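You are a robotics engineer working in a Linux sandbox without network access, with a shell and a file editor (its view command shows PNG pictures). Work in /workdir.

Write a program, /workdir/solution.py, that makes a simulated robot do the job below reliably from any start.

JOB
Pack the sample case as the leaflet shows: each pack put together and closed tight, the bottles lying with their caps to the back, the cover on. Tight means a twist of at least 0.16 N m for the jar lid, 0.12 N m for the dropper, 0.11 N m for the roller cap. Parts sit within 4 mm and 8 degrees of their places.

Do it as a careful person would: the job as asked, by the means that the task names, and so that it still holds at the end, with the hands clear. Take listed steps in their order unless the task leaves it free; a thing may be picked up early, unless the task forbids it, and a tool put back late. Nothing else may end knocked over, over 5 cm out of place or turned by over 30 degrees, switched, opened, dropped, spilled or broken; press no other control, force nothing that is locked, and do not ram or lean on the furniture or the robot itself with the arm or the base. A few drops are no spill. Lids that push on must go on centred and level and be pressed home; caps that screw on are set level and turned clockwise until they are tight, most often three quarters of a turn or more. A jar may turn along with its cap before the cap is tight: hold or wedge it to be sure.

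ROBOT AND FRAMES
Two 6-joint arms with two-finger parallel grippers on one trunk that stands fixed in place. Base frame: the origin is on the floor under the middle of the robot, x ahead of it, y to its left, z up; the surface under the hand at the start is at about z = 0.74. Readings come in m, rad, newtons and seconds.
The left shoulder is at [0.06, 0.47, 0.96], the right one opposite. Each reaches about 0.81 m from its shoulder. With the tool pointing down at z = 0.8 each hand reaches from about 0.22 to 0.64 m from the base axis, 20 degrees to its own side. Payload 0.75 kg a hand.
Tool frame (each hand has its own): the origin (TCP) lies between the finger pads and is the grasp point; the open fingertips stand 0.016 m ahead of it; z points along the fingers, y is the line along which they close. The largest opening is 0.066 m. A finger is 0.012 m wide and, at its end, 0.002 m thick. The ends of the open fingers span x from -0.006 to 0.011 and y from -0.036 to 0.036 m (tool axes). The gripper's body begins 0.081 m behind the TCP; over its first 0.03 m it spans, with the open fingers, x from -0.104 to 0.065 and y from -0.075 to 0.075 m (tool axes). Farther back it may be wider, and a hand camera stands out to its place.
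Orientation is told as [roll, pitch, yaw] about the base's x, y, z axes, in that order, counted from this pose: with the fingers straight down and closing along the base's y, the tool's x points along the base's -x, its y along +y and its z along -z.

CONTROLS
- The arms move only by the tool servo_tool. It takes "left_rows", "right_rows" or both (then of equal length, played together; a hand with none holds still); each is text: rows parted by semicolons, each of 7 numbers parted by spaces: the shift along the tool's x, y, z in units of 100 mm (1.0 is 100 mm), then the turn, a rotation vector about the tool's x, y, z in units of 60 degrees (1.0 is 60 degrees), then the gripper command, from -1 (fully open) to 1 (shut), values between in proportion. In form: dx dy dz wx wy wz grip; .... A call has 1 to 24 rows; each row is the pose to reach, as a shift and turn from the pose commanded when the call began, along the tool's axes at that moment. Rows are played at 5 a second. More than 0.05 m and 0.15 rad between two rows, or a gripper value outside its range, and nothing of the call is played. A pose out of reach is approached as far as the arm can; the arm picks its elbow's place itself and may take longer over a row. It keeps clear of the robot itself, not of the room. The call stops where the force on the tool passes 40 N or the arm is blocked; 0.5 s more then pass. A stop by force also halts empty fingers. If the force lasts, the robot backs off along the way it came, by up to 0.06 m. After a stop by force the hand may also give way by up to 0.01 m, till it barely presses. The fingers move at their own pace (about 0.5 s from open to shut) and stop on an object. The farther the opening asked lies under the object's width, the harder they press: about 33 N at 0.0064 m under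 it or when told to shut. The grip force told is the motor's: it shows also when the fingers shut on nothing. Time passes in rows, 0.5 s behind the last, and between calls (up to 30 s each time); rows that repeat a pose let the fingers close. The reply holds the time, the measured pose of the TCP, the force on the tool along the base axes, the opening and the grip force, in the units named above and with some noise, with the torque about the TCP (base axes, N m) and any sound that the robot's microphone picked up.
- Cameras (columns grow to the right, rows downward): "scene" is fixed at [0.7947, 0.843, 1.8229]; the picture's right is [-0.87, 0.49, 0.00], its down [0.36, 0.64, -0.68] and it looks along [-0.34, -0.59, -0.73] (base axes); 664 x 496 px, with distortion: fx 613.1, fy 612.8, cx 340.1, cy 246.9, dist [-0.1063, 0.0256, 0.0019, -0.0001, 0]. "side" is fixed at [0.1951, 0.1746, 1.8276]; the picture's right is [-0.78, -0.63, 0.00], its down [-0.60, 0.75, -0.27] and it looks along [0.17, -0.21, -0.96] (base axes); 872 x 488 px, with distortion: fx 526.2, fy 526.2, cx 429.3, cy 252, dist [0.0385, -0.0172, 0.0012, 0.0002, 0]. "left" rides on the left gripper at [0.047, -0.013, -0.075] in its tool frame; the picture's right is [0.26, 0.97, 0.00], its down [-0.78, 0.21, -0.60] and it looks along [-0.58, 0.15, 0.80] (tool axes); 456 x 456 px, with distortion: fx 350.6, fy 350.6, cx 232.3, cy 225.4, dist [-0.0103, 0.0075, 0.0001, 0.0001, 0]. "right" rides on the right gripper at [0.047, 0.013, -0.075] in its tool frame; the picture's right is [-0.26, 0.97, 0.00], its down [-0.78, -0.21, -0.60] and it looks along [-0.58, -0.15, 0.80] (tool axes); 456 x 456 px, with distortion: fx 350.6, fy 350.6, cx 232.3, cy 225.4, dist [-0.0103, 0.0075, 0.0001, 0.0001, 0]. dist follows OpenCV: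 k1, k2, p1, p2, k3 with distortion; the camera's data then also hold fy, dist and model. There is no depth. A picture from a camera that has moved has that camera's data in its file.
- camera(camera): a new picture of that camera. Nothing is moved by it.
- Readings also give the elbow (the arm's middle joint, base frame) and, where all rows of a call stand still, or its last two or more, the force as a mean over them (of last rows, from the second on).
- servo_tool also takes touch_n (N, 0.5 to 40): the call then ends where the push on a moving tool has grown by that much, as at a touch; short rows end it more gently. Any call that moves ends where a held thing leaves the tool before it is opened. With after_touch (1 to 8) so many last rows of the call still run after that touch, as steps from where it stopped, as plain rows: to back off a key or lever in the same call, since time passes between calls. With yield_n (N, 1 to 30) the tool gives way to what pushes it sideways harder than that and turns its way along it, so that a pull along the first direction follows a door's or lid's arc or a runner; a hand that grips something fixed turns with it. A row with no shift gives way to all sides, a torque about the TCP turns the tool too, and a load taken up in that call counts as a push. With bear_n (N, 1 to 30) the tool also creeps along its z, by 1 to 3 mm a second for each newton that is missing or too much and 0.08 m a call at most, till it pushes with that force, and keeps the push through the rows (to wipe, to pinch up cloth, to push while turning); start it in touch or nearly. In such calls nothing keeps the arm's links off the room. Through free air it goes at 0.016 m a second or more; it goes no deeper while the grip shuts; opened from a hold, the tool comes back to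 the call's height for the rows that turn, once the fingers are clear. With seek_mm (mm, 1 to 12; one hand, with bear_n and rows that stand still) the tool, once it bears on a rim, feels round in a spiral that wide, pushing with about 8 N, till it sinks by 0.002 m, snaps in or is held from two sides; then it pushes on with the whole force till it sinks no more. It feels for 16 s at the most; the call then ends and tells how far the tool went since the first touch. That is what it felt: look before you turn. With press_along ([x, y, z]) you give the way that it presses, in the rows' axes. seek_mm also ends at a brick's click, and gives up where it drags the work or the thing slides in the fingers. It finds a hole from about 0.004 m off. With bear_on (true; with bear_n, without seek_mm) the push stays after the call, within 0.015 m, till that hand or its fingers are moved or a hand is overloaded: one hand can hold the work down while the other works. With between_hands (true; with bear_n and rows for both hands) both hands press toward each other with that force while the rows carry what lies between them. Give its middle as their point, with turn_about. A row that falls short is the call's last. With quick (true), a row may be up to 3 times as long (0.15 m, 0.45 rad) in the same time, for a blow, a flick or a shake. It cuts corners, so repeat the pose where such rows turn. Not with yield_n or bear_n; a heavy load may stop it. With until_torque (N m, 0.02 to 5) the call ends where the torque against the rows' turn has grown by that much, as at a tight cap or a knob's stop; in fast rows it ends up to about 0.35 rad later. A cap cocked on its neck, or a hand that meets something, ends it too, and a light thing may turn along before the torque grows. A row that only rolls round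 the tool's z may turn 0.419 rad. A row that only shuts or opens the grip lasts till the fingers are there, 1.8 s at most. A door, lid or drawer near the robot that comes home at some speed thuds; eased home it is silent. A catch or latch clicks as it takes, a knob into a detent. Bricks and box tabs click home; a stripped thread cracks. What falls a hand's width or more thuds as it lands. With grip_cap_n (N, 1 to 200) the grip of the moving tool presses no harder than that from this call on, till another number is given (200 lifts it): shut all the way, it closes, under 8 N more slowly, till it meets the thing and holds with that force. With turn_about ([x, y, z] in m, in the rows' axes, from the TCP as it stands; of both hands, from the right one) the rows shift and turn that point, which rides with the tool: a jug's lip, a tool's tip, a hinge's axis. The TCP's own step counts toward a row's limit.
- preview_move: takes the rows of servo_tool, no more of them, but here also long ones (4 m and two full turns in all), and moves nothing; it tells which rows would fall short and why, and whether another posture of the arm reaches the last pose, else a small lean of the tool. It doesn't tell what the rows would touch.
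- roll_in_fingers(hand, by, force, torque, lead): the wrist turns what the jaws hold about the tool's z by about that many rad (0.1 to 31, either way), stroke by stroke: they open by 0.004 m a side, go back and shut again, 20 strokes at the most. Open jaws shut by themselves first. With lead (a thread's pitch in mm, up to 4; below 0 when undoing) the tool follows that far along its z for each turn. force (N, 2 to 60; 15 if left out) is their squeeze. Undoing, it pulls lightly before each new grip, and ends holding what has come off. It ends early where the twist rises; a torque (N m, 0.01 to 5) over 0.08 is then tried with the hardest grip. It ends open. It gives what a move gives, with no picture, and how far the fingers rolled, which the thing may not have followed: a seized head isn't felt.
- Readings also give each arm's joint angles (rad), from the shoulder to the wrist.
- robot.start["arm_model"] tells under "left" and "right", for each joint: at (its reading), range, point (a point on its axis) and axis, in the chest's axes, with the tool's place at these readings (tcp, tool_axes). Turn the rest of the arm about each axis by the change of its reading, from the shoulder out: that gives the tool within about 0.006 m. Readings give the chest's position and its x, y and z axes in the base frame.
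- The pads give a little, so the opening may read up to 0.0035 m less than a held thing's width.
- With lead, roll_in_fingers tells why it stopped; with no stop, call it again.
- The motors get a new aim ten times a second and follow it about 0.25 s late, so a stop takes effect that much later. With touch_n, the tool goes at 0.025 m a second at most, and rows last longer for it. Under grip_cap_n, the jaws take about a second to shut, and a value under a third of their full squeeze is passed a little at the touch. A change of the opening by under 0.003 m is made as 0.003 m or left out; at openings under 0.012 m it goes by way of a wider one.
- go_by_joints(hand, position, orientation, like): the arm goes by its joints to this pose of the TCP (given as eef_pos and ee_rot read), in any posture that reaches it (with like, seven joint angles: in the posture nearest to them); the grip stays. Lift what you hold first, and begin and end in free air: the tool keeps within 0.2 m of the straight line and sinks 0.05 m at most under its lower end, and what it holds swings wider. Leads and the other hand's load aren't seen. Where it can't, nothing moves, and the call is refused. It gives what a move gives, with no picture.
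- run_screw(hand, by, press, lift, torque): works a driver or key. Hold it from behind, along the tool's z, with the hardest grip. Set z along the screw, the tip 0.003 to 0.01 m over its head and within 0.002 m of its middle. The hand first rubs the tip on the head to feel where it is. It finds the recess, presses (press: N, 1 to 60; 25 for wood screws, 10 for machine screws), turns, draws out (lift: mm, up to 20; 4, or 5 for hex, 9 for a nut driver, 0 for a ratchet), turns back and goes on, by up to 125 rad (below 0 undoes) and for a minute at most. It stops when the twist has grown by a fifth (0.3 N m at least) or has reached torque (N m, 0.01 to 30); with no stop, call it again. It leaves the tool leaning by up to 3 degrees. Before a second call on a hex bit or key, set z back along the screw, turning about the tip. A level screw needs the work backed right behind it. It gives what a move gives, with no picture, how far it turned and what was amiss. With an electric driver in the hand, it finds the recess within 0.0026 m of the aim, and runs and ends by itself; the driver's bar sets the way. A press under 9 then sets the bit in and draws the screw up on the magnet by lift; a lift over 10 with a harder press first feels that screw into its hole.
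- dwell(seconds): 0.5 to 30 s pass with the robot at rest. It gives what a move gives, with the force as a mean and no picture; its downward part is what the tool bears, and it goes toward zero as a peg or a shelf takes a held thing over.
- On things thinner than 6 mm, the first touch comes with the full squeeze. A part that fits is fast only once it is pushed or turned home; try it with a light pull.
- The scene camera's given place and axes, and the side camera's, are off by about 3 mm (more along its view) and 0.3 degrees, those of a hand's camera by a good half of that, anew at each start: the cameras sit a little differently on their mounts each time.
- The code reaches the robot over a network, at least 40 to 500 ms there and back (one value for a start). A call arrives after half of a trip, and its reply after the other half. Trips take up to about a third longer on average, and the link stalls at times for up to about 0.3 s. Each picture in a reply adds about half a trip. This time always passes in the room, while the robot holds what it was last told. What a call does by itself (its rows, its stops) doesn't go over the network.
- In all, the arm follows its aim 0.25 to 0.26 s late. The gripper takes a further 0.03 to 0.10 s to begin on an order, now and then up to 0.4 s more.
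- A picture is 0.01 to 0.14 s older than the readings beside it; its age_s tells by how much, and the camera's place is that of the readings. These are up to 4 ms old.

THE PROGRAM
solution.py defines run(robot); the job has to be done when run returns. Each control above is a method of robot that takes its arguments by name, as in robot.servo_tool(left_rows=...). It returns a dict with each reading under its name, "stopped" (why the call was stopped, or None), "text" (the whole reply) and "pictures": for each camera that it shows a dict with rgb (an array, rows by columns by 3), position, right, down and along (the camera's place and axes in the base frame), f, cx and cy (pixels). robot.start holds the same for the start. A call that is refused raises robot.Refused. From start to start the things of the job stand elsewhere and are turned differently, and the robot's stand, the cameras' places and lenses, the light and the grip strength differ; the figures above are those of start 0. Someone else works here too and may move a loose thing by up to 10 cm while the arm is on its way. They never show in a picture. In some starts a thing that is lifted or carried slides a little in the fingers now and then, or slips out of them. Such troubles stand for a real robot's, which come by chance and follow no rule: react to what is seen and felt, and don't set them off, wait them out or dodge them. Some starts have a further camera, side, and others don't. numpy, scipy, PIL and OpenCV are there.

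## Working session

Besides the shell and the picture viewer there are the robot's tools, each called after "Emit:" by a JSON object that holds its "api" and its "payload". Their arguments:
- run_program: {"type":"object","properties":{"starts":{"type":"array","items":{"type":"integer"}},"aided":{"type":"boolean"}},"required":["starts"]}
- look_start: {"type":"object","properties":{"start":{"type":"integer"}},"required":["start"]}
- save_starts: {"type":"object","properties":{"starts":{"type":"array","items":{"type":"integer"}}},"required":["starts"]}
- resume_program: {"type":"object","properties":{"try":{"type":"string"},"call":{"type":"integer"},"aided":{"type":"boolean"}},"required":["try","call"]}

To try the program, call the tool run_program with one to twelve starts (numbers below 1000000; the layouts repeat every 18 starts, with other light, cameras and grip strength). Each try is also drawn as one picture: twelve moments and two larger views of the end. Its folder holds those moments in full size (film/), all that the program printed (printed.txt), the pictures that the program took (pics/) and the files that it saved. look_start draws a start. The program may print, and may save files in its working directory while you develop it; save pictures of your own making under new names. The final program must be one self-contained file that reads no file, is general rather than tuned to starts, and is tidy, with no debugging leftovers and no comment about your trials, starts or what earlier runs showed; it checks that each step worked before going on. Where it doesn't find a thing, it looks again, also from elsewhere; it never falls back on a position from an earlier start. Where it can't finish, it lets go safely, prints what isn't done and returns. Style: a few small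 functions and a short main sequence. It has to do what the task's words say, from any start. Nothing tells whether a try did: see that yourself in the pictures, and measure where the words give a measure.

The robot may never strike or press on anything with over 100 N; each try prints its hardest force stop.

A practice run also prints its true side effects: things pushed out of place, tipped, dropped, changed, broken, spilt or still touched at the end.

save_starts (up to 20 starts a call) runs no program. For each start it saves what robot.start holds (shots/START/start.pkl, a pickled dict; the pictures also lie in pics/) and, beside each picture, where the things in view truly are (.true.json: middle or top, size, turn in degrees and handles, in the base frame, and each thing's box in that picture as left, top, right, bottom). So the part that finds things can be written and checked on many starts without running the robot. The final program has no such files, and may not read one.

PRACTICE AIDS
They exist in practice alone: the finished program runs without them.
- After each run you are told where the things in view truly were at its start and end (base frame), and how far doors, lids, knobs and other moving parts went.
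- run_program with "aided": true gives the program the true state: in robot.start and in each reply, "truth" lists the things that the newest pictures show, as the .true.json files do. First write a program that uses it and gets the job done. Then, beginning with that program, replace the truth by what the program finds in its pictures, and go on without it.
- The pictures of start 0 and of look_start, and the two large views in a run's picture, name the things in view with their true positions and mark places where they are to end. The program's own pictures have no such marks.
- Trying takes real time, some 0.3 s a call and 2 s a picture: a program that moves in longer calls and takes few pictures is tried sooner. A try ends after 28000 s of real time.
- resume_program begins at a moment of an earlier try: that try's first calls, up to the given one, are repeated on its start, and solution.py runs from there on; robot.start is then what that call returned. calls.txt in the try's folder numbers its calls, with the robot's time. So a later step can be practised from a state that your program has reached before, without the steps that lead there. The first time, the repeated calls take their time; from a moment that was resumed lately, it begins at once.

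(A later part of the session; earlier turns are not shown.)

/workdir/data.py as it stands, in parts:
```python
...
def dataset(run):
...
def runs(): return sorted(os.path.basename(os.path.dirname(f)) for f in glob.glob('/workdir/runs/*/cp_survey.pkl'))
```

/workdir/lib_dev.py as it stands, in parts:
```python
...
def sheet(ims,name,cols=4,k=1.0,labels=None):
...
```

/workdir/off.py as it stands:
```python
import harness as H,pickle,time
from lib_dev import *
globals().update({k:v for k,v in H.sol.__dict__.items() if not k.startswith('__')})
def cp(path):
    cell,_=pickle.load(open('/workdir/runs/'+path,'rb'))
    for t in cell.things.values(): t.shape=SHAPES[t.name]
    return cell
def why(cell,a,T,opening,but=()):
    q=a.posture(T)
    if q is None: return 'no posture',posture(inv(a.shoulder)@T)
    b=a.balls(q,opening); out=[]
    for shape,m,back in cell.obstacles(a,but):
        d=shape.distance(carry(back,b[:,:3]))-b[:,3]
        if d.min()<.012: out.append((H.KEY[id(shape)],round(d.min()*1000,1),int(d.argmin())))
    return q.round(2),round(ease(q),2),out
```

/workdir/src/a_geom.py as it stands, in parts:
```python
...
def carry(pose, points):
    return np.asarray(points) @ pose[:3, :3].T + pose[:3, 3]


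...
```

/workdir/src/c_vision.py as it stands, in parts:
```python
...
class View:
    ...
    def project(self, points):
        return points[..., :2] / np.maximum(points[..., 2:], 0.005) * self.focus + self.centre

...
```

Emit:
{"api": "run_program", "payload": {"starts": [27,28,29,30,31,32,33,34,35,18], "aided": true}}

```text
start 27: the program ran to its end; ended at 358 s after 203 calls; force stops 0; side effects: none; picture: runs/039_start27/film.png
truly, at the start (base frame, m): cream jar middle [0.297, 0.413, 0.766], turned -32.0 degrees; inner cup middle [0.513, 0.192, 0.764], turned 48.0 degrees; jar liner middle [0.289, 0.138, 0.754], turned -60.0 degrees; dropper bottle middle [0.392, -0.149, 0.788], turned 37.0 degrees; roller bottle middle [0.264, -0.253, 0.781], turned 116.0 degrees; perfume bottle middle [0.311, -0.074, 0.791], turned 41.0 degrees; powder compact middle [0.287, -0.409, 0.759], turned -12.0 degrees; case cover middle [0.455, 0.382, 0.787], turned 88.0 degrees; jar lid middle [0.297, 0.037, 0.758], turned 128.0 degrees; dropper middle [0.487, -0.18, 0.809], turned -90.0 degrees; roller insert middle [0.516, -0.368, 0.757], turned 38.0 degrees; roller cap middle [0.344, -0.417, 0.76], turned 4.0 degrees; perfume cap middle [0.453, -0.401, 0.763], turned 29.0 degrees; kitting board middle [0.402, 0.02, 0.745], turned -90.0 degrees; sample case middle [0.447, 0.02, 0.763], turned -90.0 degrees; dropper hanger middle [0.487, -0.18, 0.782], turned -90.0 degrees
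truly, at the end (base frame, m): cream jar middle [0.297, 0.413, 0.766], turned -32.0 degrees; inner cup middle [0.513, 0.192, 0.764], turned 48.0 degrees; jar liner middle [0.289, 0.138, 0.754], turned -60.0 degrees; dropper bottle middle [0.392, -0.149, 0.788], turned 37.0 degrees; roller bottle middle [0.264, -0.253, 0.781], turned 116.0 degrees; perfume bottle middle [0.311, -0.074, 0.791], turned 41.0 degrees; powder compact middle [0.287, -0.409, 0.759], turned -12.0 degrees; case cover middle [0.455, 0.382, 0.787], turned 88.0 degrees; jar lid middle [0.297, 0.037, 0.758], turned 128.0 degrees; dropper middle [0.487, -0.18, 0.809], turned -90.0 degrees; roller insert middle [0.516, -0.368, 0.757], turned 38.0 degrees; roller cap middle [0.344, -0.417, 0.76], turned 4.0 degrees; perfume cap middle [0.453, -0.401, 0.763], turned 29.0 degrees; kitting board middle [0.402, 0.02, 0.745], turned -90.0 degrees; sample case middle [0.447, 0.02, 0.763], turned -90.0 degrees; dropper hanger middle [0.487, -0.18, 0.782], turned -90.0 degrees

start 28: the program ran to its end; ended at 369 s after 203 calls; force stops 0; side effects: none; picture: runs/039_start28/film.png
truly, at the start (base frame, m): cream jar middle [0.383, 0.384, 0.766], turned 155.0 degrees; inner cup middle [0.412, 0.272, 0.764], turned -90.0 degrees; jar liner middle [0.398, 0.16, 0.754], turned -24.0 degrees; dropper bottle middle [0.454, -0.524, 0.756], turned -179.0 degrees; roller bottle middle [0.597, -0.293, 0.781], turned 3.0 degrees; perfume bottle middle [0.397, -0.14, 0.791], turned -151.0 degrees; powder compact middle [0.391, -0.059, 0.759], turned -41.0 degrees; case cover middle [0.557, 0.26, 0.787], turned -90.0 degrees; jar lid middle [0.385, 0.076, 0.758], turned -32.0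 degrees; dropper middle [0.587, -0.23, 0.809], turned -90.0 degrees; roller insert middle [0.386, -0.457, 0.757], turned -79.0 degrees; roller cap middle [0.469, -0.348, 0.76], turned 123.0 degrees; perfume cap middle [0.553, -0.499, 0.751], turned -179.0 degrees; kitting board middle [0.502, -0.03, 0.745], turned -90.0 degrees; sample case middle [0.547, -0.03, 0.763], turned -90.0 degrees; dropper hanger middle [0.587, -0.23, 0.782], turned -90.0 degrees
truly, at the end (base frame, m): cream jar middle [0.383, 0.384, 0.766], turned 155.0 degrees; inner cup middle [0.412, 0.272, 0.764], turned -90.0 degrees; jar liner middle [0.398, 0.16, 0.754], turned -24.0 degrees; dropper bottle middle [0.454, -0.524, 0.756], turned -179.0 degrees; roller bottle middle [0.597, -0.293, 0.781], turned 3.0 degrees; perfume bottle middle [0.397, -0.14, 0.791], turned -151.0 degrees; powder compact middle [0.391, -0.059, 0.759], turned -41.0 degrees; case cover middle [0.557, 0.26, 0.787], turned -90.0 degrees; jar lid middle [0.385, 0.076, 0.758], turned -32.0 degrees; dropper middle [0.587, -0.23, 0.809], turned -90.0 degrees; roller insert middle [0.386, -0.457, 0.757], turned -79.0 degrees; roller cap middle [0.469, -0.348, 0.76], turned 123.0 degrees; perfume cap middle [0.553, -0.499, 0.751], turned -179.0 degrees

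start 29: the program ran to its end; ended at 352 s after 207 calls; force stops 0; side effects: none; picture: runs/039_start29/film.png
truly, at the start (base frame, m): cream jar middle [0.314, 0.474, 0.763], turned -32.0 degrees; inner cup middle [0.361, 0.351, 0.764], turned 141.0 degrees; jar liner middle [0.318, 0.165, 0.754], turned -23.0 degrees; dropper bottle middle [0.444, -0.259, 0.788], turned 146.0 degrees; roller bottle middle [0.357, -0.291, 0.781], turned -112.0 degrees; perfume bottle middle [0.389, -0.355, 0.791], turned 177.0 degrees; powder compact middle [0.436, -0.158, 0.759], turned 1.0 degrees; case cover middle [0.519, 0.37, 0.787], turned 93.0 degrees; jar lid middle [0.369, 0.034, 0.758], turned -148.0 degrees; dropper middle [0.537, -0.18, 0.809], turned -90.0 degrees; roller insert middle [0.417, -0.407, 0.757], turned 84.0 degrees; roller cap middle [0.345, -0.412, 0.76], turned -111.0 degrees; perfume cap middle [0.415, -0.315, 0.763], turned -90.0 degrees; kitting board middle [0.452, 0.02, 0.745], turned -90.0 degrees; sample case middle [0.497, 0.02, 0.763], turned -90.0 degrees; dropper hanger middle [0.537, -0.18, 0.782], turned -90.0 degrees
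truly, at the end (base frame, m): cream jar middle [0.314, 0.474, 0.763], turned -32.0 degrees; inner cup middle [0.361, 0.351, 0.764], turned 141.0 degrees; jar liner middle [0.318, 0.165, 0.754], turned -23.0 degrees; dropper bottle middle [0.444, -0.259, 0.788], turned 146.0 degrees; roller bottle middle [0.357, -0.291, 0.781], turned -112.0 degrees; perfume bottle middle [0.389, -0.355, 0.791], turned 177.0 degrees; powder compact middle [0.436, -0.158, 0.759], turned 1.0 degrees; case cover middle [0.519, 0.37, 0.787], turned 93.0 degrees; jar lid middle [0.369, 0.034, 0.758], turned -148.0 degrees; dropper middle [0.537, -0.18, 0.809], turned -90.0 degrees; roller insert middle [0.417, -0.407, 0.757], turned 84.0 degrees; roller cap middle [0.345, -0.412, 0.76], turned -111.0 degrees; perfume cap middle [0.415, -0.315, 0.763], turned -90.0 degrees; dropper hanger middle [0.537, -0.18, 0.782], turned -90.0 degrees

start 30: the program ran to its end; ended at 418 s after 206 calls; force stops 0; side effects: none; picture: runs/039_start30/film.png
truly, at the start (base frame, m): cream jar middle [0.429, 0.476, 0.762], turned 85.0 degrees; inner cup middle [0.364, 0.044, 0.764], turned -121.0 degrees; jar liner middle [0.393, 0.314, 0.754], turned -85.0 degrees; dropper bottle middle [0.425, -0.072, 0.788], turned 29.0 degrees; roller bottle middle [0.577, -0.357, 0.781], turned -160.0 degrees; perfume bottle middle [0.725, -0.277, 0.752], turned 91.0 degrees; powder compact middle [0.361, -0.175, 0.759], turned -170.0 degrees; case cover middle [0.557, 0.31, 0.787], turned -90.0 degrees; jar lid middle [0.376, 0.154, 0.758], turned -76.0 degrees; dropper middle [0.587, -0.18, 0.809], turned -90.0 degrees; roller insert middle [0.469, -0.285, 0.757], turned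 134.0 degrees; roller cap middle [0.506, -0.138, 0.76], turned 83.0 degrees; perfume cap middle [0.376, -0.296, 0.763], turned -144.0 degrees; kitting board middle [0.502, 0.02, 0.745], turned -90.0 degrees; dropper hanger middle [0.587, -0.18, 0.782], turned -90.0 degrees; sample case middle [0.547, 0.02, 0.763], turned -90.0 degrees
truly, at the end (base frame, m): cream jar middle [0.429, 0.476, 0.762], turned 85.0 degrees; inner cup middle [0.364, 0.044, 0.764], turned -121.0 degrees; jar liner middle [0.393, 0.314, 0.754], turned -85.0 degrees; dropper bottle middle [0.425, -0.072, 0.788], turned 29.0 degrees; roller bottle middle [0.577, -0.357, 0.781], turned -160.0 degrees; perfume bottle middle [0.725, -0.277, 0.752], turned 91.0 degrees; powder compact middle [0.361, -0.175, 0.759], turned -170.0 degrees; case cover middle [0.557, 0.31, 0.787], turned -90.0 degrees; jar lid middle [0.376, 0.154, 0.758], turned -76.0 degrees; dropper middle [0.587, -0.18, 0.809], turned -90.0 degrees; roller insert middle [0.469, -0.285, 0.757], turned 134.0 degrees; roller cap middle [0.506, -0.138, 0.76], turned 83.0 degrees; perfume cap middle [0.376, -0.296, 0.763], turned -144.0 degrees

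start 31: the program ran to its end; ended at 351 s after 205 calls; force stops 0; side effects: none; picture: runs/039_start31/film.png
truly, at the start (base frame, m): cream jar middle [0.31, 0.398, 0.766], turned 26.0 degrees; inner cup middle [0.359, -0.017, 0.764], turned -32.0 degrees; jar liner middle [0.306, 0.282, 0.754], turned -94.0 degrees; dropper bottle middle [0.3, -0.399, 0.788], turned 130.0 degrees; roller bottle middle [0.509, -0.397, 0.781], turned 139.0 degrees; perfume bottle middle [0.538, -0.311, 0.791], turned -30.0 degrees; powder compact middle [0.446, -0.227, 0.759], turned 35.0 degrees; case cover middle [0.561, 0.28, 0.787], turned 3.0 degrees; jar lid middle [0.329, 0.073, 0.758], turned -33.0 degrees; dropper middle [0.537, -0.23, 0.809], turned -90.0 degrees; roller insert middle [0.323, -0.451, 0.757], turned -57.0 degrees; roller cap middle [0.334, -0.224, 0.76], turned 91.0 degrees; perfume cap middle [0.479, -0.335, 0.763], turned 51.0 degrees; dropper hanger middle [0.537, -0.23, 0.782], turned -90.0 degrees; kitting board middle [0.452, -0.03, 0.745], turned -90.0 degrees; sample case middle [0.497, -0.03, 0.763], turned -90.0 degrees
truly, at the end (base frame, m): cream jar middle [0.31, 0.398, 0.766], turned 26.0 degrees; inner cup middle [0.359, -0.017, 0.764], turned -32.0 degrees; jar liner middle [0.306, 0.282, 0.754], turned -94.0 degrees; dropper bottle middle [0.3, -0.399, 0.788], turned 130.0 degrees; roller bottle middle [0.509, -0.397, 0.781], turned 139.0 degrees; perfume bottle middle [0.538, -0.311, 0.791], turned -30.0 degrees; powder compact middle [0.446, -0.227, 0.759], turned 35.0 degrees; case cover middle [0.561, 0.28, 0.787], turned 3.0 degrees; jar lid middle [0.329, 0.073, 0.758], turned -33.0 degrees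; dropper middle [0.537, -0.23, 0.809], turned -90.0 degrees; roller insert middle [0.323, -0.451, 0.757], turned -57.0 degrees; roller cap middle [0.334, -0.224, 0.76], turned 91.0 degrees; perfume cap middle [0.479, -0.335, 0.763], turned 51.0 degrees; dropper hanger middle [0.537, -0.23, 0.782], turned -90.0 degrees

start 32: the program ran to its end; ended at 334 s after 201 calls; force stops 0; side effects: none; picture: runs/039_start32/film.png
truly, at the start (base frame, m): cream jar middle [0.363, 0.418, 0.764], turned 67.0 degrees; inner cup middle [0.357, 0.222, 0.764], turned 26.0 degrees; jar liner middle [0.417, -0.065, 0.754], turned -31.0 degrees; dropper bottle middle [0.582, -0.423, 0.788], turned -11.0 degrees; roller bottle middle [0.463, -0.35, 0.781], turned 12.0 degrees; perfume bottle middle [0.553, -0.325, 0.791], turned 44.0 degrees; powder compact middle [0.416, 0.018, 0.759], turned -70.0 degrees; case cover middle [0.557, 0.26, 0.787], turned -90.0 degrees; jar lid middle [0.407, 0.11, 0.758], turned -90.0 degrees; dropper middle [0.587, -0.23, 0.809], turned -90.0 degrees; roller insert middle [0.521, -0.467, 0.757], turned -67.0 degrees; roller cap middle [0.389, -0.14, 0.76], turned -7.0 degrees; perfume cap middle [0.4, -0.499, 0.752], turned -1.0 degrees; kitting board middle [0.502, -0.03, 0.745], turned -90.0 degrees; dropper hanger middle [0.587, -0.23, 0.782], turned -90.0 degrees; sample case middle [0.547, -0.03, 0.763], turned -90.0 degrees
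truly, at the end (base frame, m): cream jar middle [0.363, 0.418, 0.764], turned 67.0 degrees; inner cup middle [0.357, 0.222, 0.764], turned 26.0 degrees; jar liner middle [0.417, -0.065, 0.754], turned -31.0 degrees; dropper bottle middle [0.582, -0.423, 0.788], turned -11.0 degrees; roller bottle middle [0.463, -0.35, 0.781], turned 12.0 degrees; perfume bottle middle [0.553, -0.325, 0.791], turned 44.0 degrees; powder compact middle [0.416, 0.018, 0.759], turned -70.0 degrees; case cover middle [0.557, 0.26, 0.787], turned -90.0 degrees; jar lid middle [0.407, 0.11, 0.758], turned -90.0 degrees; dropper middle [0.587, -0.23, 0.809], turned -90.0 degrees; roller insert middle [0.521, -0.467, 0.757], turned -67.0 degrees; roller cap middle [0.389, -0.14, 0.76], turned -7.0 degrees; perfume cap middle [0.4, -0.499, 0.752], turned -1.0 degrees

start 33: the program ran to its end; ended at 368 s after 201 calls; force stops 0; side effects: none; picture: runs/039_start33/film.png
truly, at the start (base frame, m): cream jar middle [0.348, 0.349, 0.766], turned -173.0 degrees; inner cup middle [0.387, 0.272, 0.764], turned 177.0 degrees; jar liner middle [0.309, 0.167, 0.754], turned 63.0 degrees; dropper bottle middle [0.476, -0.225, 0.788], turned -3.0 degrees; roller bottle middle [0.43, -0.218, 0.781], turned -65.0 degrees; perfume bottle middle [0.299, -0.29, 0.791], turned -91.0 degrees; powder compact middle [0.577, -0.36, 0.759], turned -96.0 degrees; case cover middle [0.507, 0.26, 0.787], turned -90.0 degrees; jar lid middle [0.352, 0.058, 0.758], turned 79.0 degrees; dropper middle [0.537, -0.23, 0.809], turned -90.0 degrees; roller insert middle [0.485, -0.5, 0.748], turned 37.0 degrees; roller cap middle [0.471, -0.276, 0.76], turned -86.0 degrees; perfume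 cap middle [0.316, -0.38, 0.763], turned -53.0 degrees; kitting board middle [0.452, -0.03, 0.745], turned -90.0 degrees; sample case middle [0.497, -0.03, 0.763], turned -90.0 degrees; dropper hanger middle [0.537, -0.23, 0.782], turned -90.0 degrees
truly, at the end (base frame, m): cream jar middle [0.348, 0.349, 0.766], turned -173.0 degrees; inner cup middle [0.387, 0.272, 0.764], turned 177.0 degrees; jar liner middle [0.309, 0.167, 0.754], turned 63.0 degrees; dropper bottle middle [0.476, -0.225, 0.788], turned -3.0 degrees; roller bottle middle [0.43, -0.218, 0.781], turned -65.0 degrees; perfume bottle middle [0.299, -0.29, 0.791], turned -91.0 degrees; powder compact middle [0.577, -0.36, 0.759], turned -96.0 degrees; case cover middle [0.507, 0.26, 0.787], turned -90.0 degrees; jar lid middle [0.352, 0.058, 0.758], turned 79.0 degrees; dropper middle [0.537, -0.23, 0.809], turned -90.0 degrees; roller insert middle [0.485, -0.5, 0.748], turned 37.0 degrees; roller cap middle [0.471, -0.276, 0.76], turned -86.0 degrees; perfume cap middle [0.316, -0.38, 0.763], turned -53.0 degrees; dropper hanger middle [0.537, -0.23, 0.782], turned -90.0 degrees; kitting board middle [0.452, -0.03, 0.745], turned -90.0 degrees; sample case middle [0.497, -0.03, 0.763], turned -90.0 degrees

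start 34: the program ran to its end; ended at 349 s after 207 calls; force stops 0; side effects: none; picture: runs/039_start34/film.png
truly, at the start (base frame, m): cream jar middle [0.362, 0.406, 0.766], turned -111.0 degrees; inner cup middle [0.309, 0.302, 0.764], turned -155.0 degrees; jar liner middle [0.362, 0.192, 0.754], turned -90.0 degrees; dropper bottle middle [0.475, -0.445, 0.788], turned -9.0 degrees; roller bottle middle [0.377, -0.394, 0.781], turned -18.0 degrees; perfume bottle middle [0.461, -0.357, 0.791], turned -139.0 degrees; powder compact middle [0.321, -0.129, 0.759], turned -180.0 degrees; case cover middle [0.528, 0.352, 0.787], turned 110.0 degrees; jar lid middle [0.354, 0.071, 0.758], turned -111.0 degrees; dropper middle [0.537, -0.23, 0.809], turned -90.0 degrees; roller insert middle [0.345, -0.307, 0.757], turned 145.0 degrees; roller cap middle [0.542, -0.409, 0.76], turned 28.0 degrees; perfume cap middle [0.571, -0.348, 0.763], turned 107.0 degrees; kitting board middle [0.452, -0.03, 0.745], turned -90.0 degrees; sample case middle [0.497, -0.03, 0.763], turned -90.0 degrees; dropper hanger middle [0.537, -0.23, 0.782], turned -90.0 degrees
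truly, at the end (base frame, m): cream jar middle [0.362, 0.406, 0.766], turned -111.0 degrees; inner cup middle [0.309, 0.302, 0.764], turned -155.0 degrees; jar liner middle [0.362, 0.192, 0.754], turned -90.0 degrees; dropper bottle middle [0.475, -0.445, 0.788], turned -9.0 degrees; roller bottle middle [0.377, -0.394, 0.781], turned -18.0 degrees; perfume bottle middle [0.461, -0.357, 0.791], turned -139.0 degrees; powder compact middle [0.321, -0.129, 0.759], turned -180.0 degrees; case cover middle [0.528, 0.352, 0.787], turned 110.0 degrees; jar lid middle [0.354, 0.071, 0.758], turned -111.0 degrees; dropper middle [0.537, -0.23, 0.809], turned -90.0 degrees; roller insert middle [0.345, -0.307, 0.757], turned 145.0 degrees; roller cap middle [0.542, -0.409, 0.76], turned 28.0 degrees; perfume cap middle [0.571, -0.348, 0.763], turned 107.0 degrees; dropper hanger middle [0.537, -0.23, 0.782], turned -90.0 degrees

start 35: the program ran to its end; ended at 386 s after 214 calls; force stops 0; side effects: none; picture: runs/039_start35/film.png
truly, at the start (base frame, m): cream jar middle [0.383, 0.446, 0.766], turned 160.0 degrees; inner cup middle [0.424, 0.318, 0.764], turned -45.0 degrees; jar liner middle [0.417, -0.068, 0.754], turned -4.0 degrees; dropper bottle middle [0.4, -0.002, 0.788], turned -38.0 degrees; roller bottle middle [0.597, -0.282, 0.781], turned -104.0 degrees; perfume bottle middle [0.432, -0.265, 0.791], turned 100.0 degrees; powder compact middle [0.404, 0.066, 0.759], turned -16.0 degrees; case cover middle [0.557, 0.31, 0.787], turned -90.0 degrees; jar lid middle [0.37, 0.182, 0.758], turned 126.0 degrees; dropper middle [0.587, -0.18, 0.809], turned -90.0 degrees; roller insert middle [0.397, -0.209, 0.757], turned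 116.0 degrees; roller cap middle [0.516, -0.207, 0.76], turned -39.0 degrees; perfume cap middle [0.36, -0.074, 0.763], turned -52.0 degrees; kitting board middle [0.502, 0.02, 0.745], turned -90.0 degrees; dropper hanger middle [0.587, -0.18, 0.782], turned -90.0 degrees; sample case middle [0.547, 0.02, 0.763], turned -90.0 degrees
truly, at the end (base frame, m): cream jar middle [0.383, 0.446, 0.766], turned 160.0 degrees; inner cup middle [0.424, 0.318, 0.764], turned -45.0 degrees; jar liner middle [0.417, -0.068, 0.754], turned -4.0 degrees; dropper bottle middle [0.4, -0.002, 0.788], turned -38.0 degrees; roller bottle middle [0.597, -0.282, 0.781], turned -104.0 degrees; perfume bottle middle [0.432, -0.265, 0.791], turned 100.0 degrees; powder compact middle [0.404, 0.066, 0.759], turned -16.0 degrees; case cover middle [0.557, 0.31, 0.787], turned -90.0 degrees; jar lid middle [0.37, 0.182, 0.758], turned 126.0 degrees; dropper middle [0.587, -0.18, 0.809], turned -90.0 degrees; roller insert middle [0.397, -0.209, 0.757], turned 116.0 degrees; roller cap middle [0.516, -0.207, 0.76], turned -39.0 degrees; perfume cap middle [0.36, -0.074, 0.763], turned -52.0 degrees; kitting board middle [0.502, 0.02, 0.745], turned -90.0 degrees

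start 18: the program ran to its end; ended at 442 s after 211 calls; force stops 0; side effects: none; picture: runs/039_start18/film.png
truly, at the start (base frame, m): cream jar middle [0.368, 0.353, 0.766], turned -46.0 degrees; inner cup middle [0.39, 0.081, 0.764], turned 134.0 degrees; jar liner middle [0.412, 0.242, 0.754], turned -90.0 degrees; dropper bottle middle [0.37, -0.296, 0.788], turned -54.0 degrees; roller bottle middle [0.395, -0.395, 0.781], turned 110.0 degrees; perfume bottle middle [0.583, -0.396, 0.791], turned -65.0 degrees; powder compact middle [0.402, -0.164, 0.759], turned 66.0 degrees; case cover middle [0.557, 0.31, 0.787], turned -90.0 degrees; jar lid middle [0.407, 0.16, 0.758], turned -90.0 degrees; dropper middle [0.587, -0.18, 0.809], turned -90.0 degrees; roller insert middle [0.484, -0.187, 0.757], turned -180.0 degrees; roller cap middle [0.463, -0.253, 0.76], turned 151.0 degrees; perfume cap middle [0.582, -0.296, 0.763], turned 171.0 degrees; dropper hanger middle [0.587, -0.18, 0.782], turned -90.0 degrees; kitting board middle [0.502, 0.02, 0.745], turned -90.0 degrees; sample case middle [0.547, 0.02, 0.763], turned -90.0 degrees
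truly, at the end (base frame, m): cream jar middle [0.368, 0.353, 0.766], turned -46.0 degrees; inner cup middle [0.39, 0.081, 0.764], turned 134.0 degrees; jar liner middle [0.412, 0.242, 0.754], turned -90.0 degrees; dropper bottle middle [0.37, -0.296, 0.788], turned -54.0 degrees; roller bottle middle [0.395, -0.395, 0.781], turned 110.0 degrees; perfume bottle middle [0.583, -0.396, 0.791], turned -65.0 degrees; powder compact middle [0.402, -0.164, 0.759], turned 66.0 degrees; case cover middle [0.557, 0.31, 0.787], turned -90.0 degrees; jar lid middle [0.407, 0.16, 0.758], turned -90.0 degrees; dropper middle [0.587, -0.18, 0.809], turned -90.0 degrees; roller insert middle [0.484, -0.187, 0.757], turned -180.0 degrees; roller cap middle [0.463, -0.253, 0.76], turned 151.0 degrees; perfume cap middle [0.582, -0.296, 0.763], turned 171.0 degrees; kitting board middle [0.502, 0.02, 0.745], turned -90.0 degrees; sample case middle [0.547, 0.02, 0.763], turned -90.0 degrees
```

```bash
cd /workdir; for d in runs/039*; do echo $d $(grep -h "adjust\|MOVED\|CRASH\|said" $d/log.txt | sed 's/.*], \([0-9.]*\)).*/\1/' | cut -c1-100| tr '\n' ' '); grep calibrated $d/log.txt | sed 's/.*calibrated \([a-z]*\) \[[^]]*\]/\1/' ; done
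```

```text
runs/039_start18 0.51 0.06 0.74 0.7
left [0.7, 0.8, 0.9, 1.1, 0.8, 0.8, 0.9, 1.0, 1.1] [503.7, 20.15]
right [0.8, 0.7, 0.7, 0.7, 1.6, 0.7, 0.5, 1.1, 1.4] [503.67, 19.58]
runs/039_start27 0.61 0.58
left [0.5, 1.8, 1.9, 0.9, 1.8, 0.9, 0.9, 0.9, 1.2] [394.42, 15.69]
right [1.9, 1.7, 0.9, 1.5, 0.7, 0.5, 1.7, 0.6, 0.4] [395.27, 12.03]
runs/039_start28 0.53 0.59
left [1.2, 2.0, 0.9, 0.9, 1.2, 0.3, 1.8, 0.9, 0.9] [500.24, -30.85]
right [1.6, 1.7, 0.9, 0.5, 1.7, 1.5, 1.7, 1.8, 1.6] [500.33, -29.94]
runs/039_start29 0.63 0.59
left [1.5, 1.3, 0.7, 2.3, 2.2, 2.2, 0.9, 0.9, 1.0] [445.45, 22.82]
right [0.9, 2.0, 2.0, 1.7, 1.2, 2.2, 4.2, 2.5, 1.6] [445.35, 22.13]
runs/039_start30 0.63 0.61
left [0.7, 1.0, 0.6, 1.0, 1.5, 1.3, 1.5, 1.0, 0.8] [497.62, 26.85]
right [1.0, 2.0, 2.0, 0.6, 3.2, 1.2, 1.0, 1.0, 0.8] [497.29, 25.37]
runs/039_start31 0.53 0.44
left [1.0, 1.0, 0.9, 1.5, 2.6, 1.4, 1.7, 1.1, 1.2] [449.4, -33.41]
right [1.2, 1.8, 1.5, 1.2, 1.5, 1.6, 1.4, 0.9, 1.1] [449.92, -34.24]
runs/039_start32 0.6 0.56
left [0.9, 1.9, 0.9, 0.7, 0.6, 0.6, 1.0, 0.6, 0.8] [502.26, -36.71]
right [2.5, 0.7, 0.9, 1.1, 1.1, 2.0, 0.8, 1.5, 1.9] [502.39, -35.1]
runs/039_start33 0.64 0.63
left [1.4, 2.4, 2.3, 5.2, 2.3, 1.0, 1.3, 1.4, 1.3] [449.46, -39.25]
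right [1.6, 2.5, 1.1, 0.9, 1.1, 1.8, 1.1, 1.0, 1.1] [450.04, -39.86]
runs/039_start34 0.63 0.64
left [1.0, 0.8, 1.0, 1.2, 1.3, 1.5, 2.2, 0.8, 0.7] [449.01, -30.88]
right [1.3, 0.7, 2.5, 1.0, 0.6, 0.9, 2.0, 0.6, 1.6] [449.33, -31.55]
runs/039_start35 0.8 0.61
left [1.1, 1.7, 1.4, 1.0, 1.1, 0.7, 1.8, 1.9, 2.5] [511.94, 13.72]
right [1.2, 1.0, 1.0, 1.4, 2.2, 0.8, 0.9, 0.9, 0.5] [512.19, 15.57]
```

```bash
cd /workdir && python3 - <<'P'
from data import *
cell,views,true,close,scene=dataset('039_start30')
print(len(views))
sheet([gam(v.rgb,.8) for v in views],'a',8,.5,[v.tag for v in views])
P
```

```text
30
```

View /workdir/view/a.png

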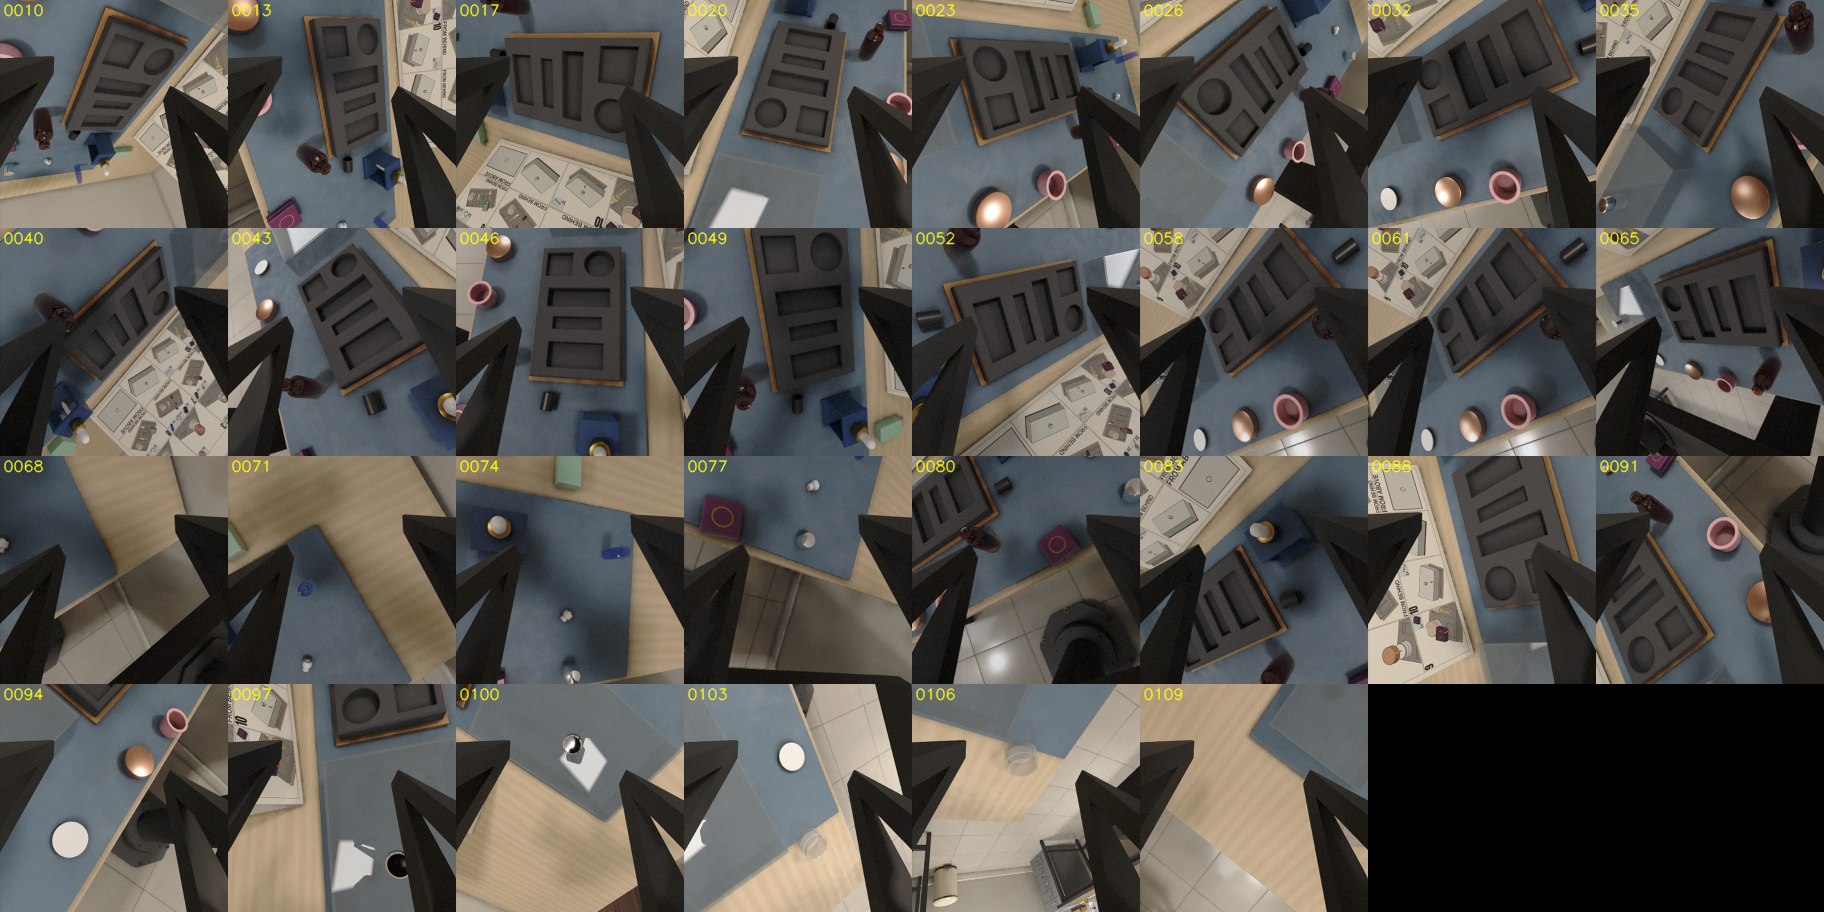

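```bash
cd /workdir && cat > crops.py <<'P'
"""dev: python3 crops.py name half_mm [runs...] -> crops of the close looks"""
from data import *
import sys
name=sys.argv[1].replace('_',' '); half=float(sys.argv[2]); ims=[]; lab=[]
for r in (sys.argv[3:] or runs()):
    cell,views,true,close,scene=dataset(r)
    for v in close(name):
        m=carry(inv(v.pose)@true[name],SHAPES[name].middle); p=v.project(m); h=int(half*MM*350/m[2])
        ims.append(cv2.resize(gam(cv2.getRectSubPix(v.rgb,(2*h,2*h),tuple(map(float,p))),.6),(190,190),interpolation=cv2.INTER_CUBIC)); lab.append(r[9:])
sheet(ims,'a',10,1,lab)
P
python3 crops.py roller_cap 24
```

```text
(no output)
```

View /workdir/view/a.png

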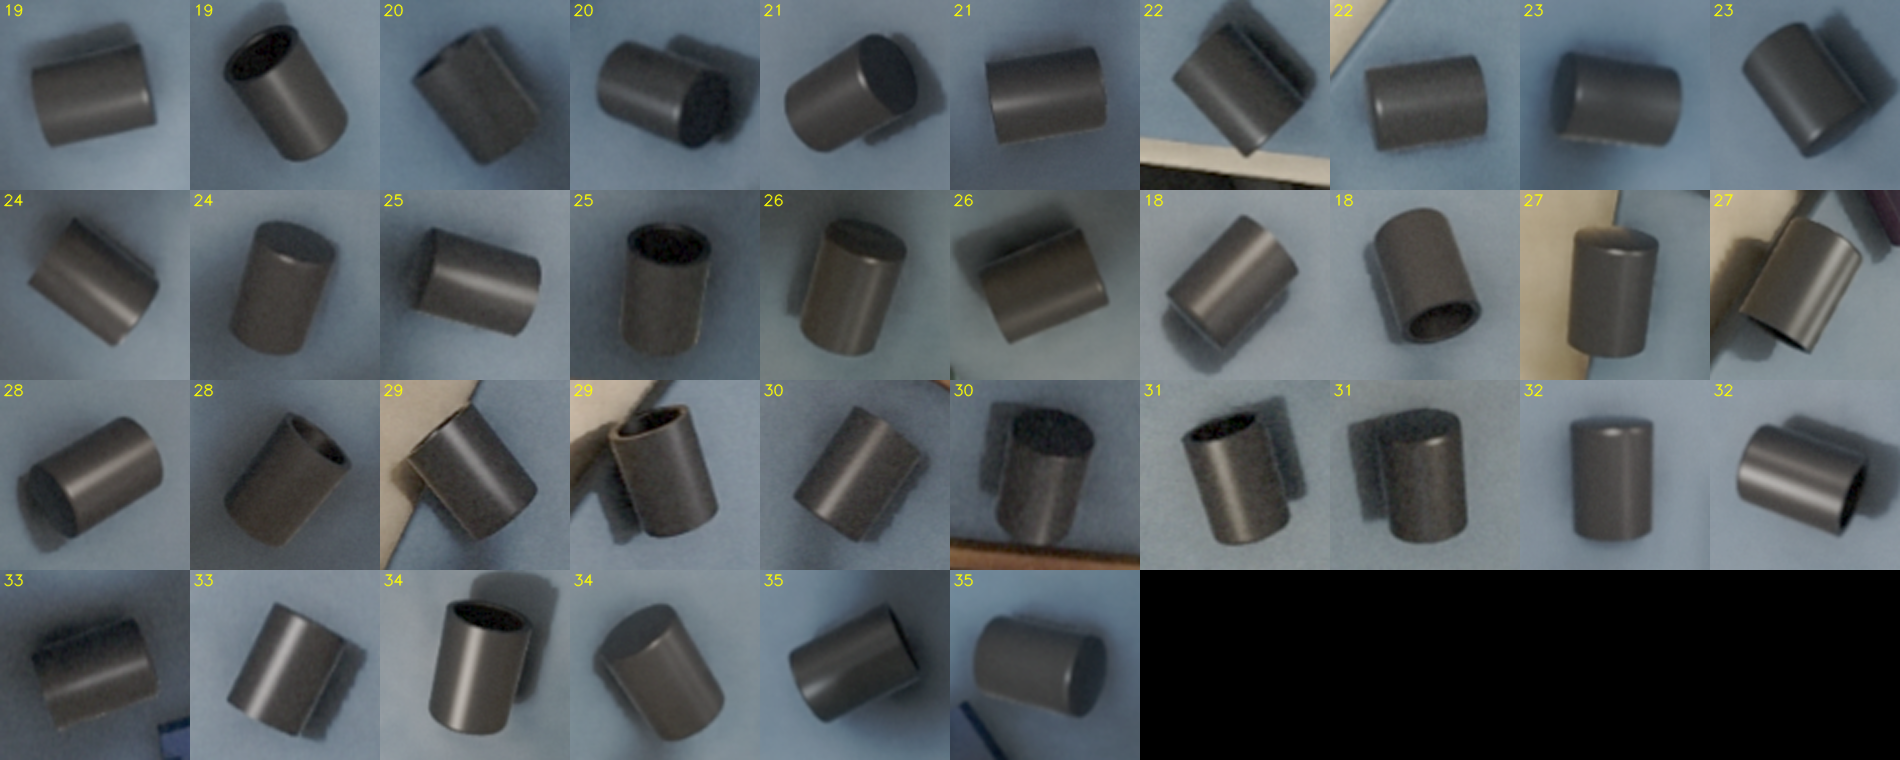

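```bash
cd /workdir && python3 crops.py jar 42 && cp view/a.png view/b.png && python3 crops.py perfume_cap 26
```

```text
(no output)
```

View /workdir/view/b.png

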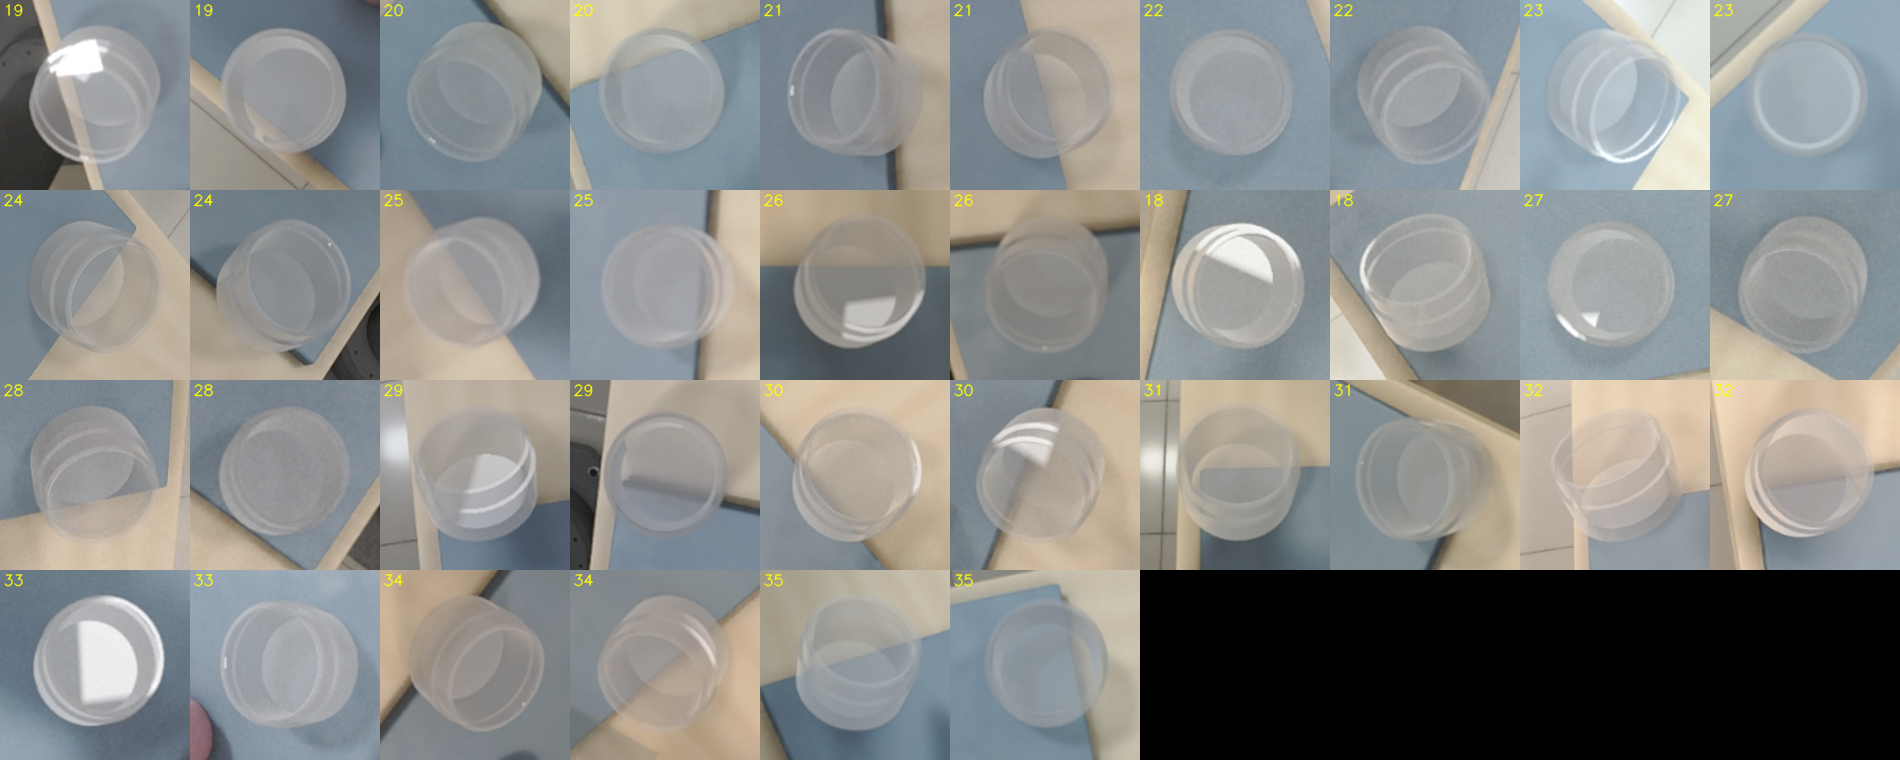

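View /workdir/view/a.png

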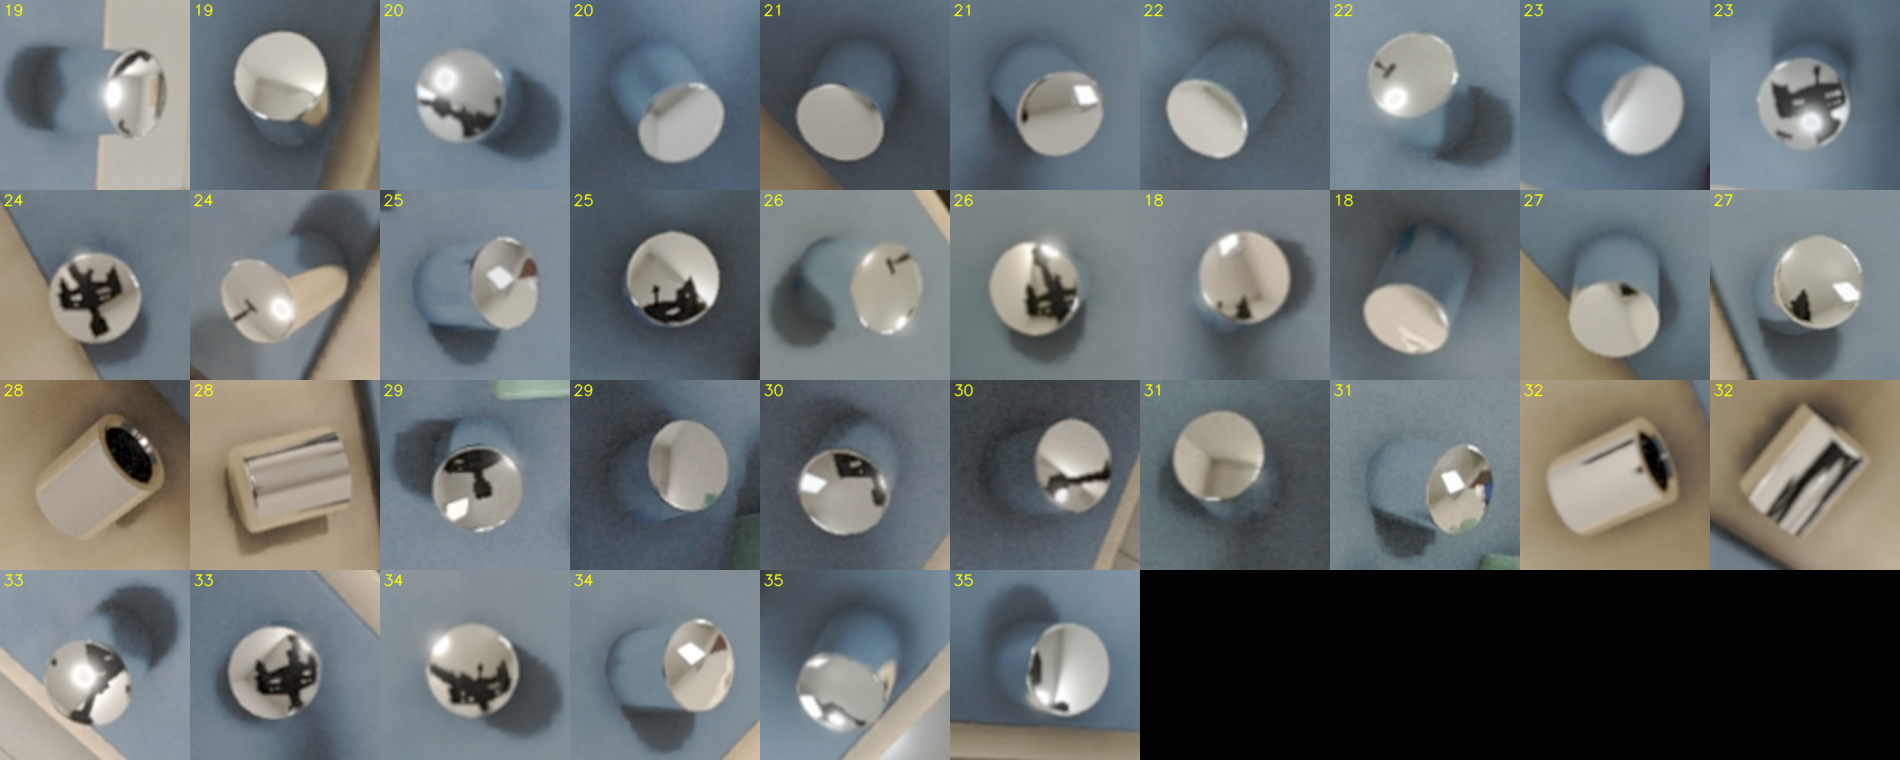

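```bash
cd /workdir && cat > t23.py <<'P'
from data import *
ims=[]
for r in runs()[:8]:
    cell,views,true,close,scene=dataset(r)
    for n in true: cell[n].put(true[n])
    for v in close('hanger')[1:]:
        m=carry(inv(v.pose)@true['hanger'],[0,0,.045]); p=v.project(m); h=int(62*MM*350/m[2])
        ims.append(cv2.resize(gam(cv2.getRectSubPix(v.rgb,(2*h,2*h),tuple(map(float,p))),.5),(456,456),interpolation=cv2.INTER_CUBIC))
    if len(ims)<9:
        v=close('cover')[1]; ims.append(gam(v.rgb,.8))
sheet(ims,'a',4,1)
P
python3 t23.py
```

```text
(no output)
```

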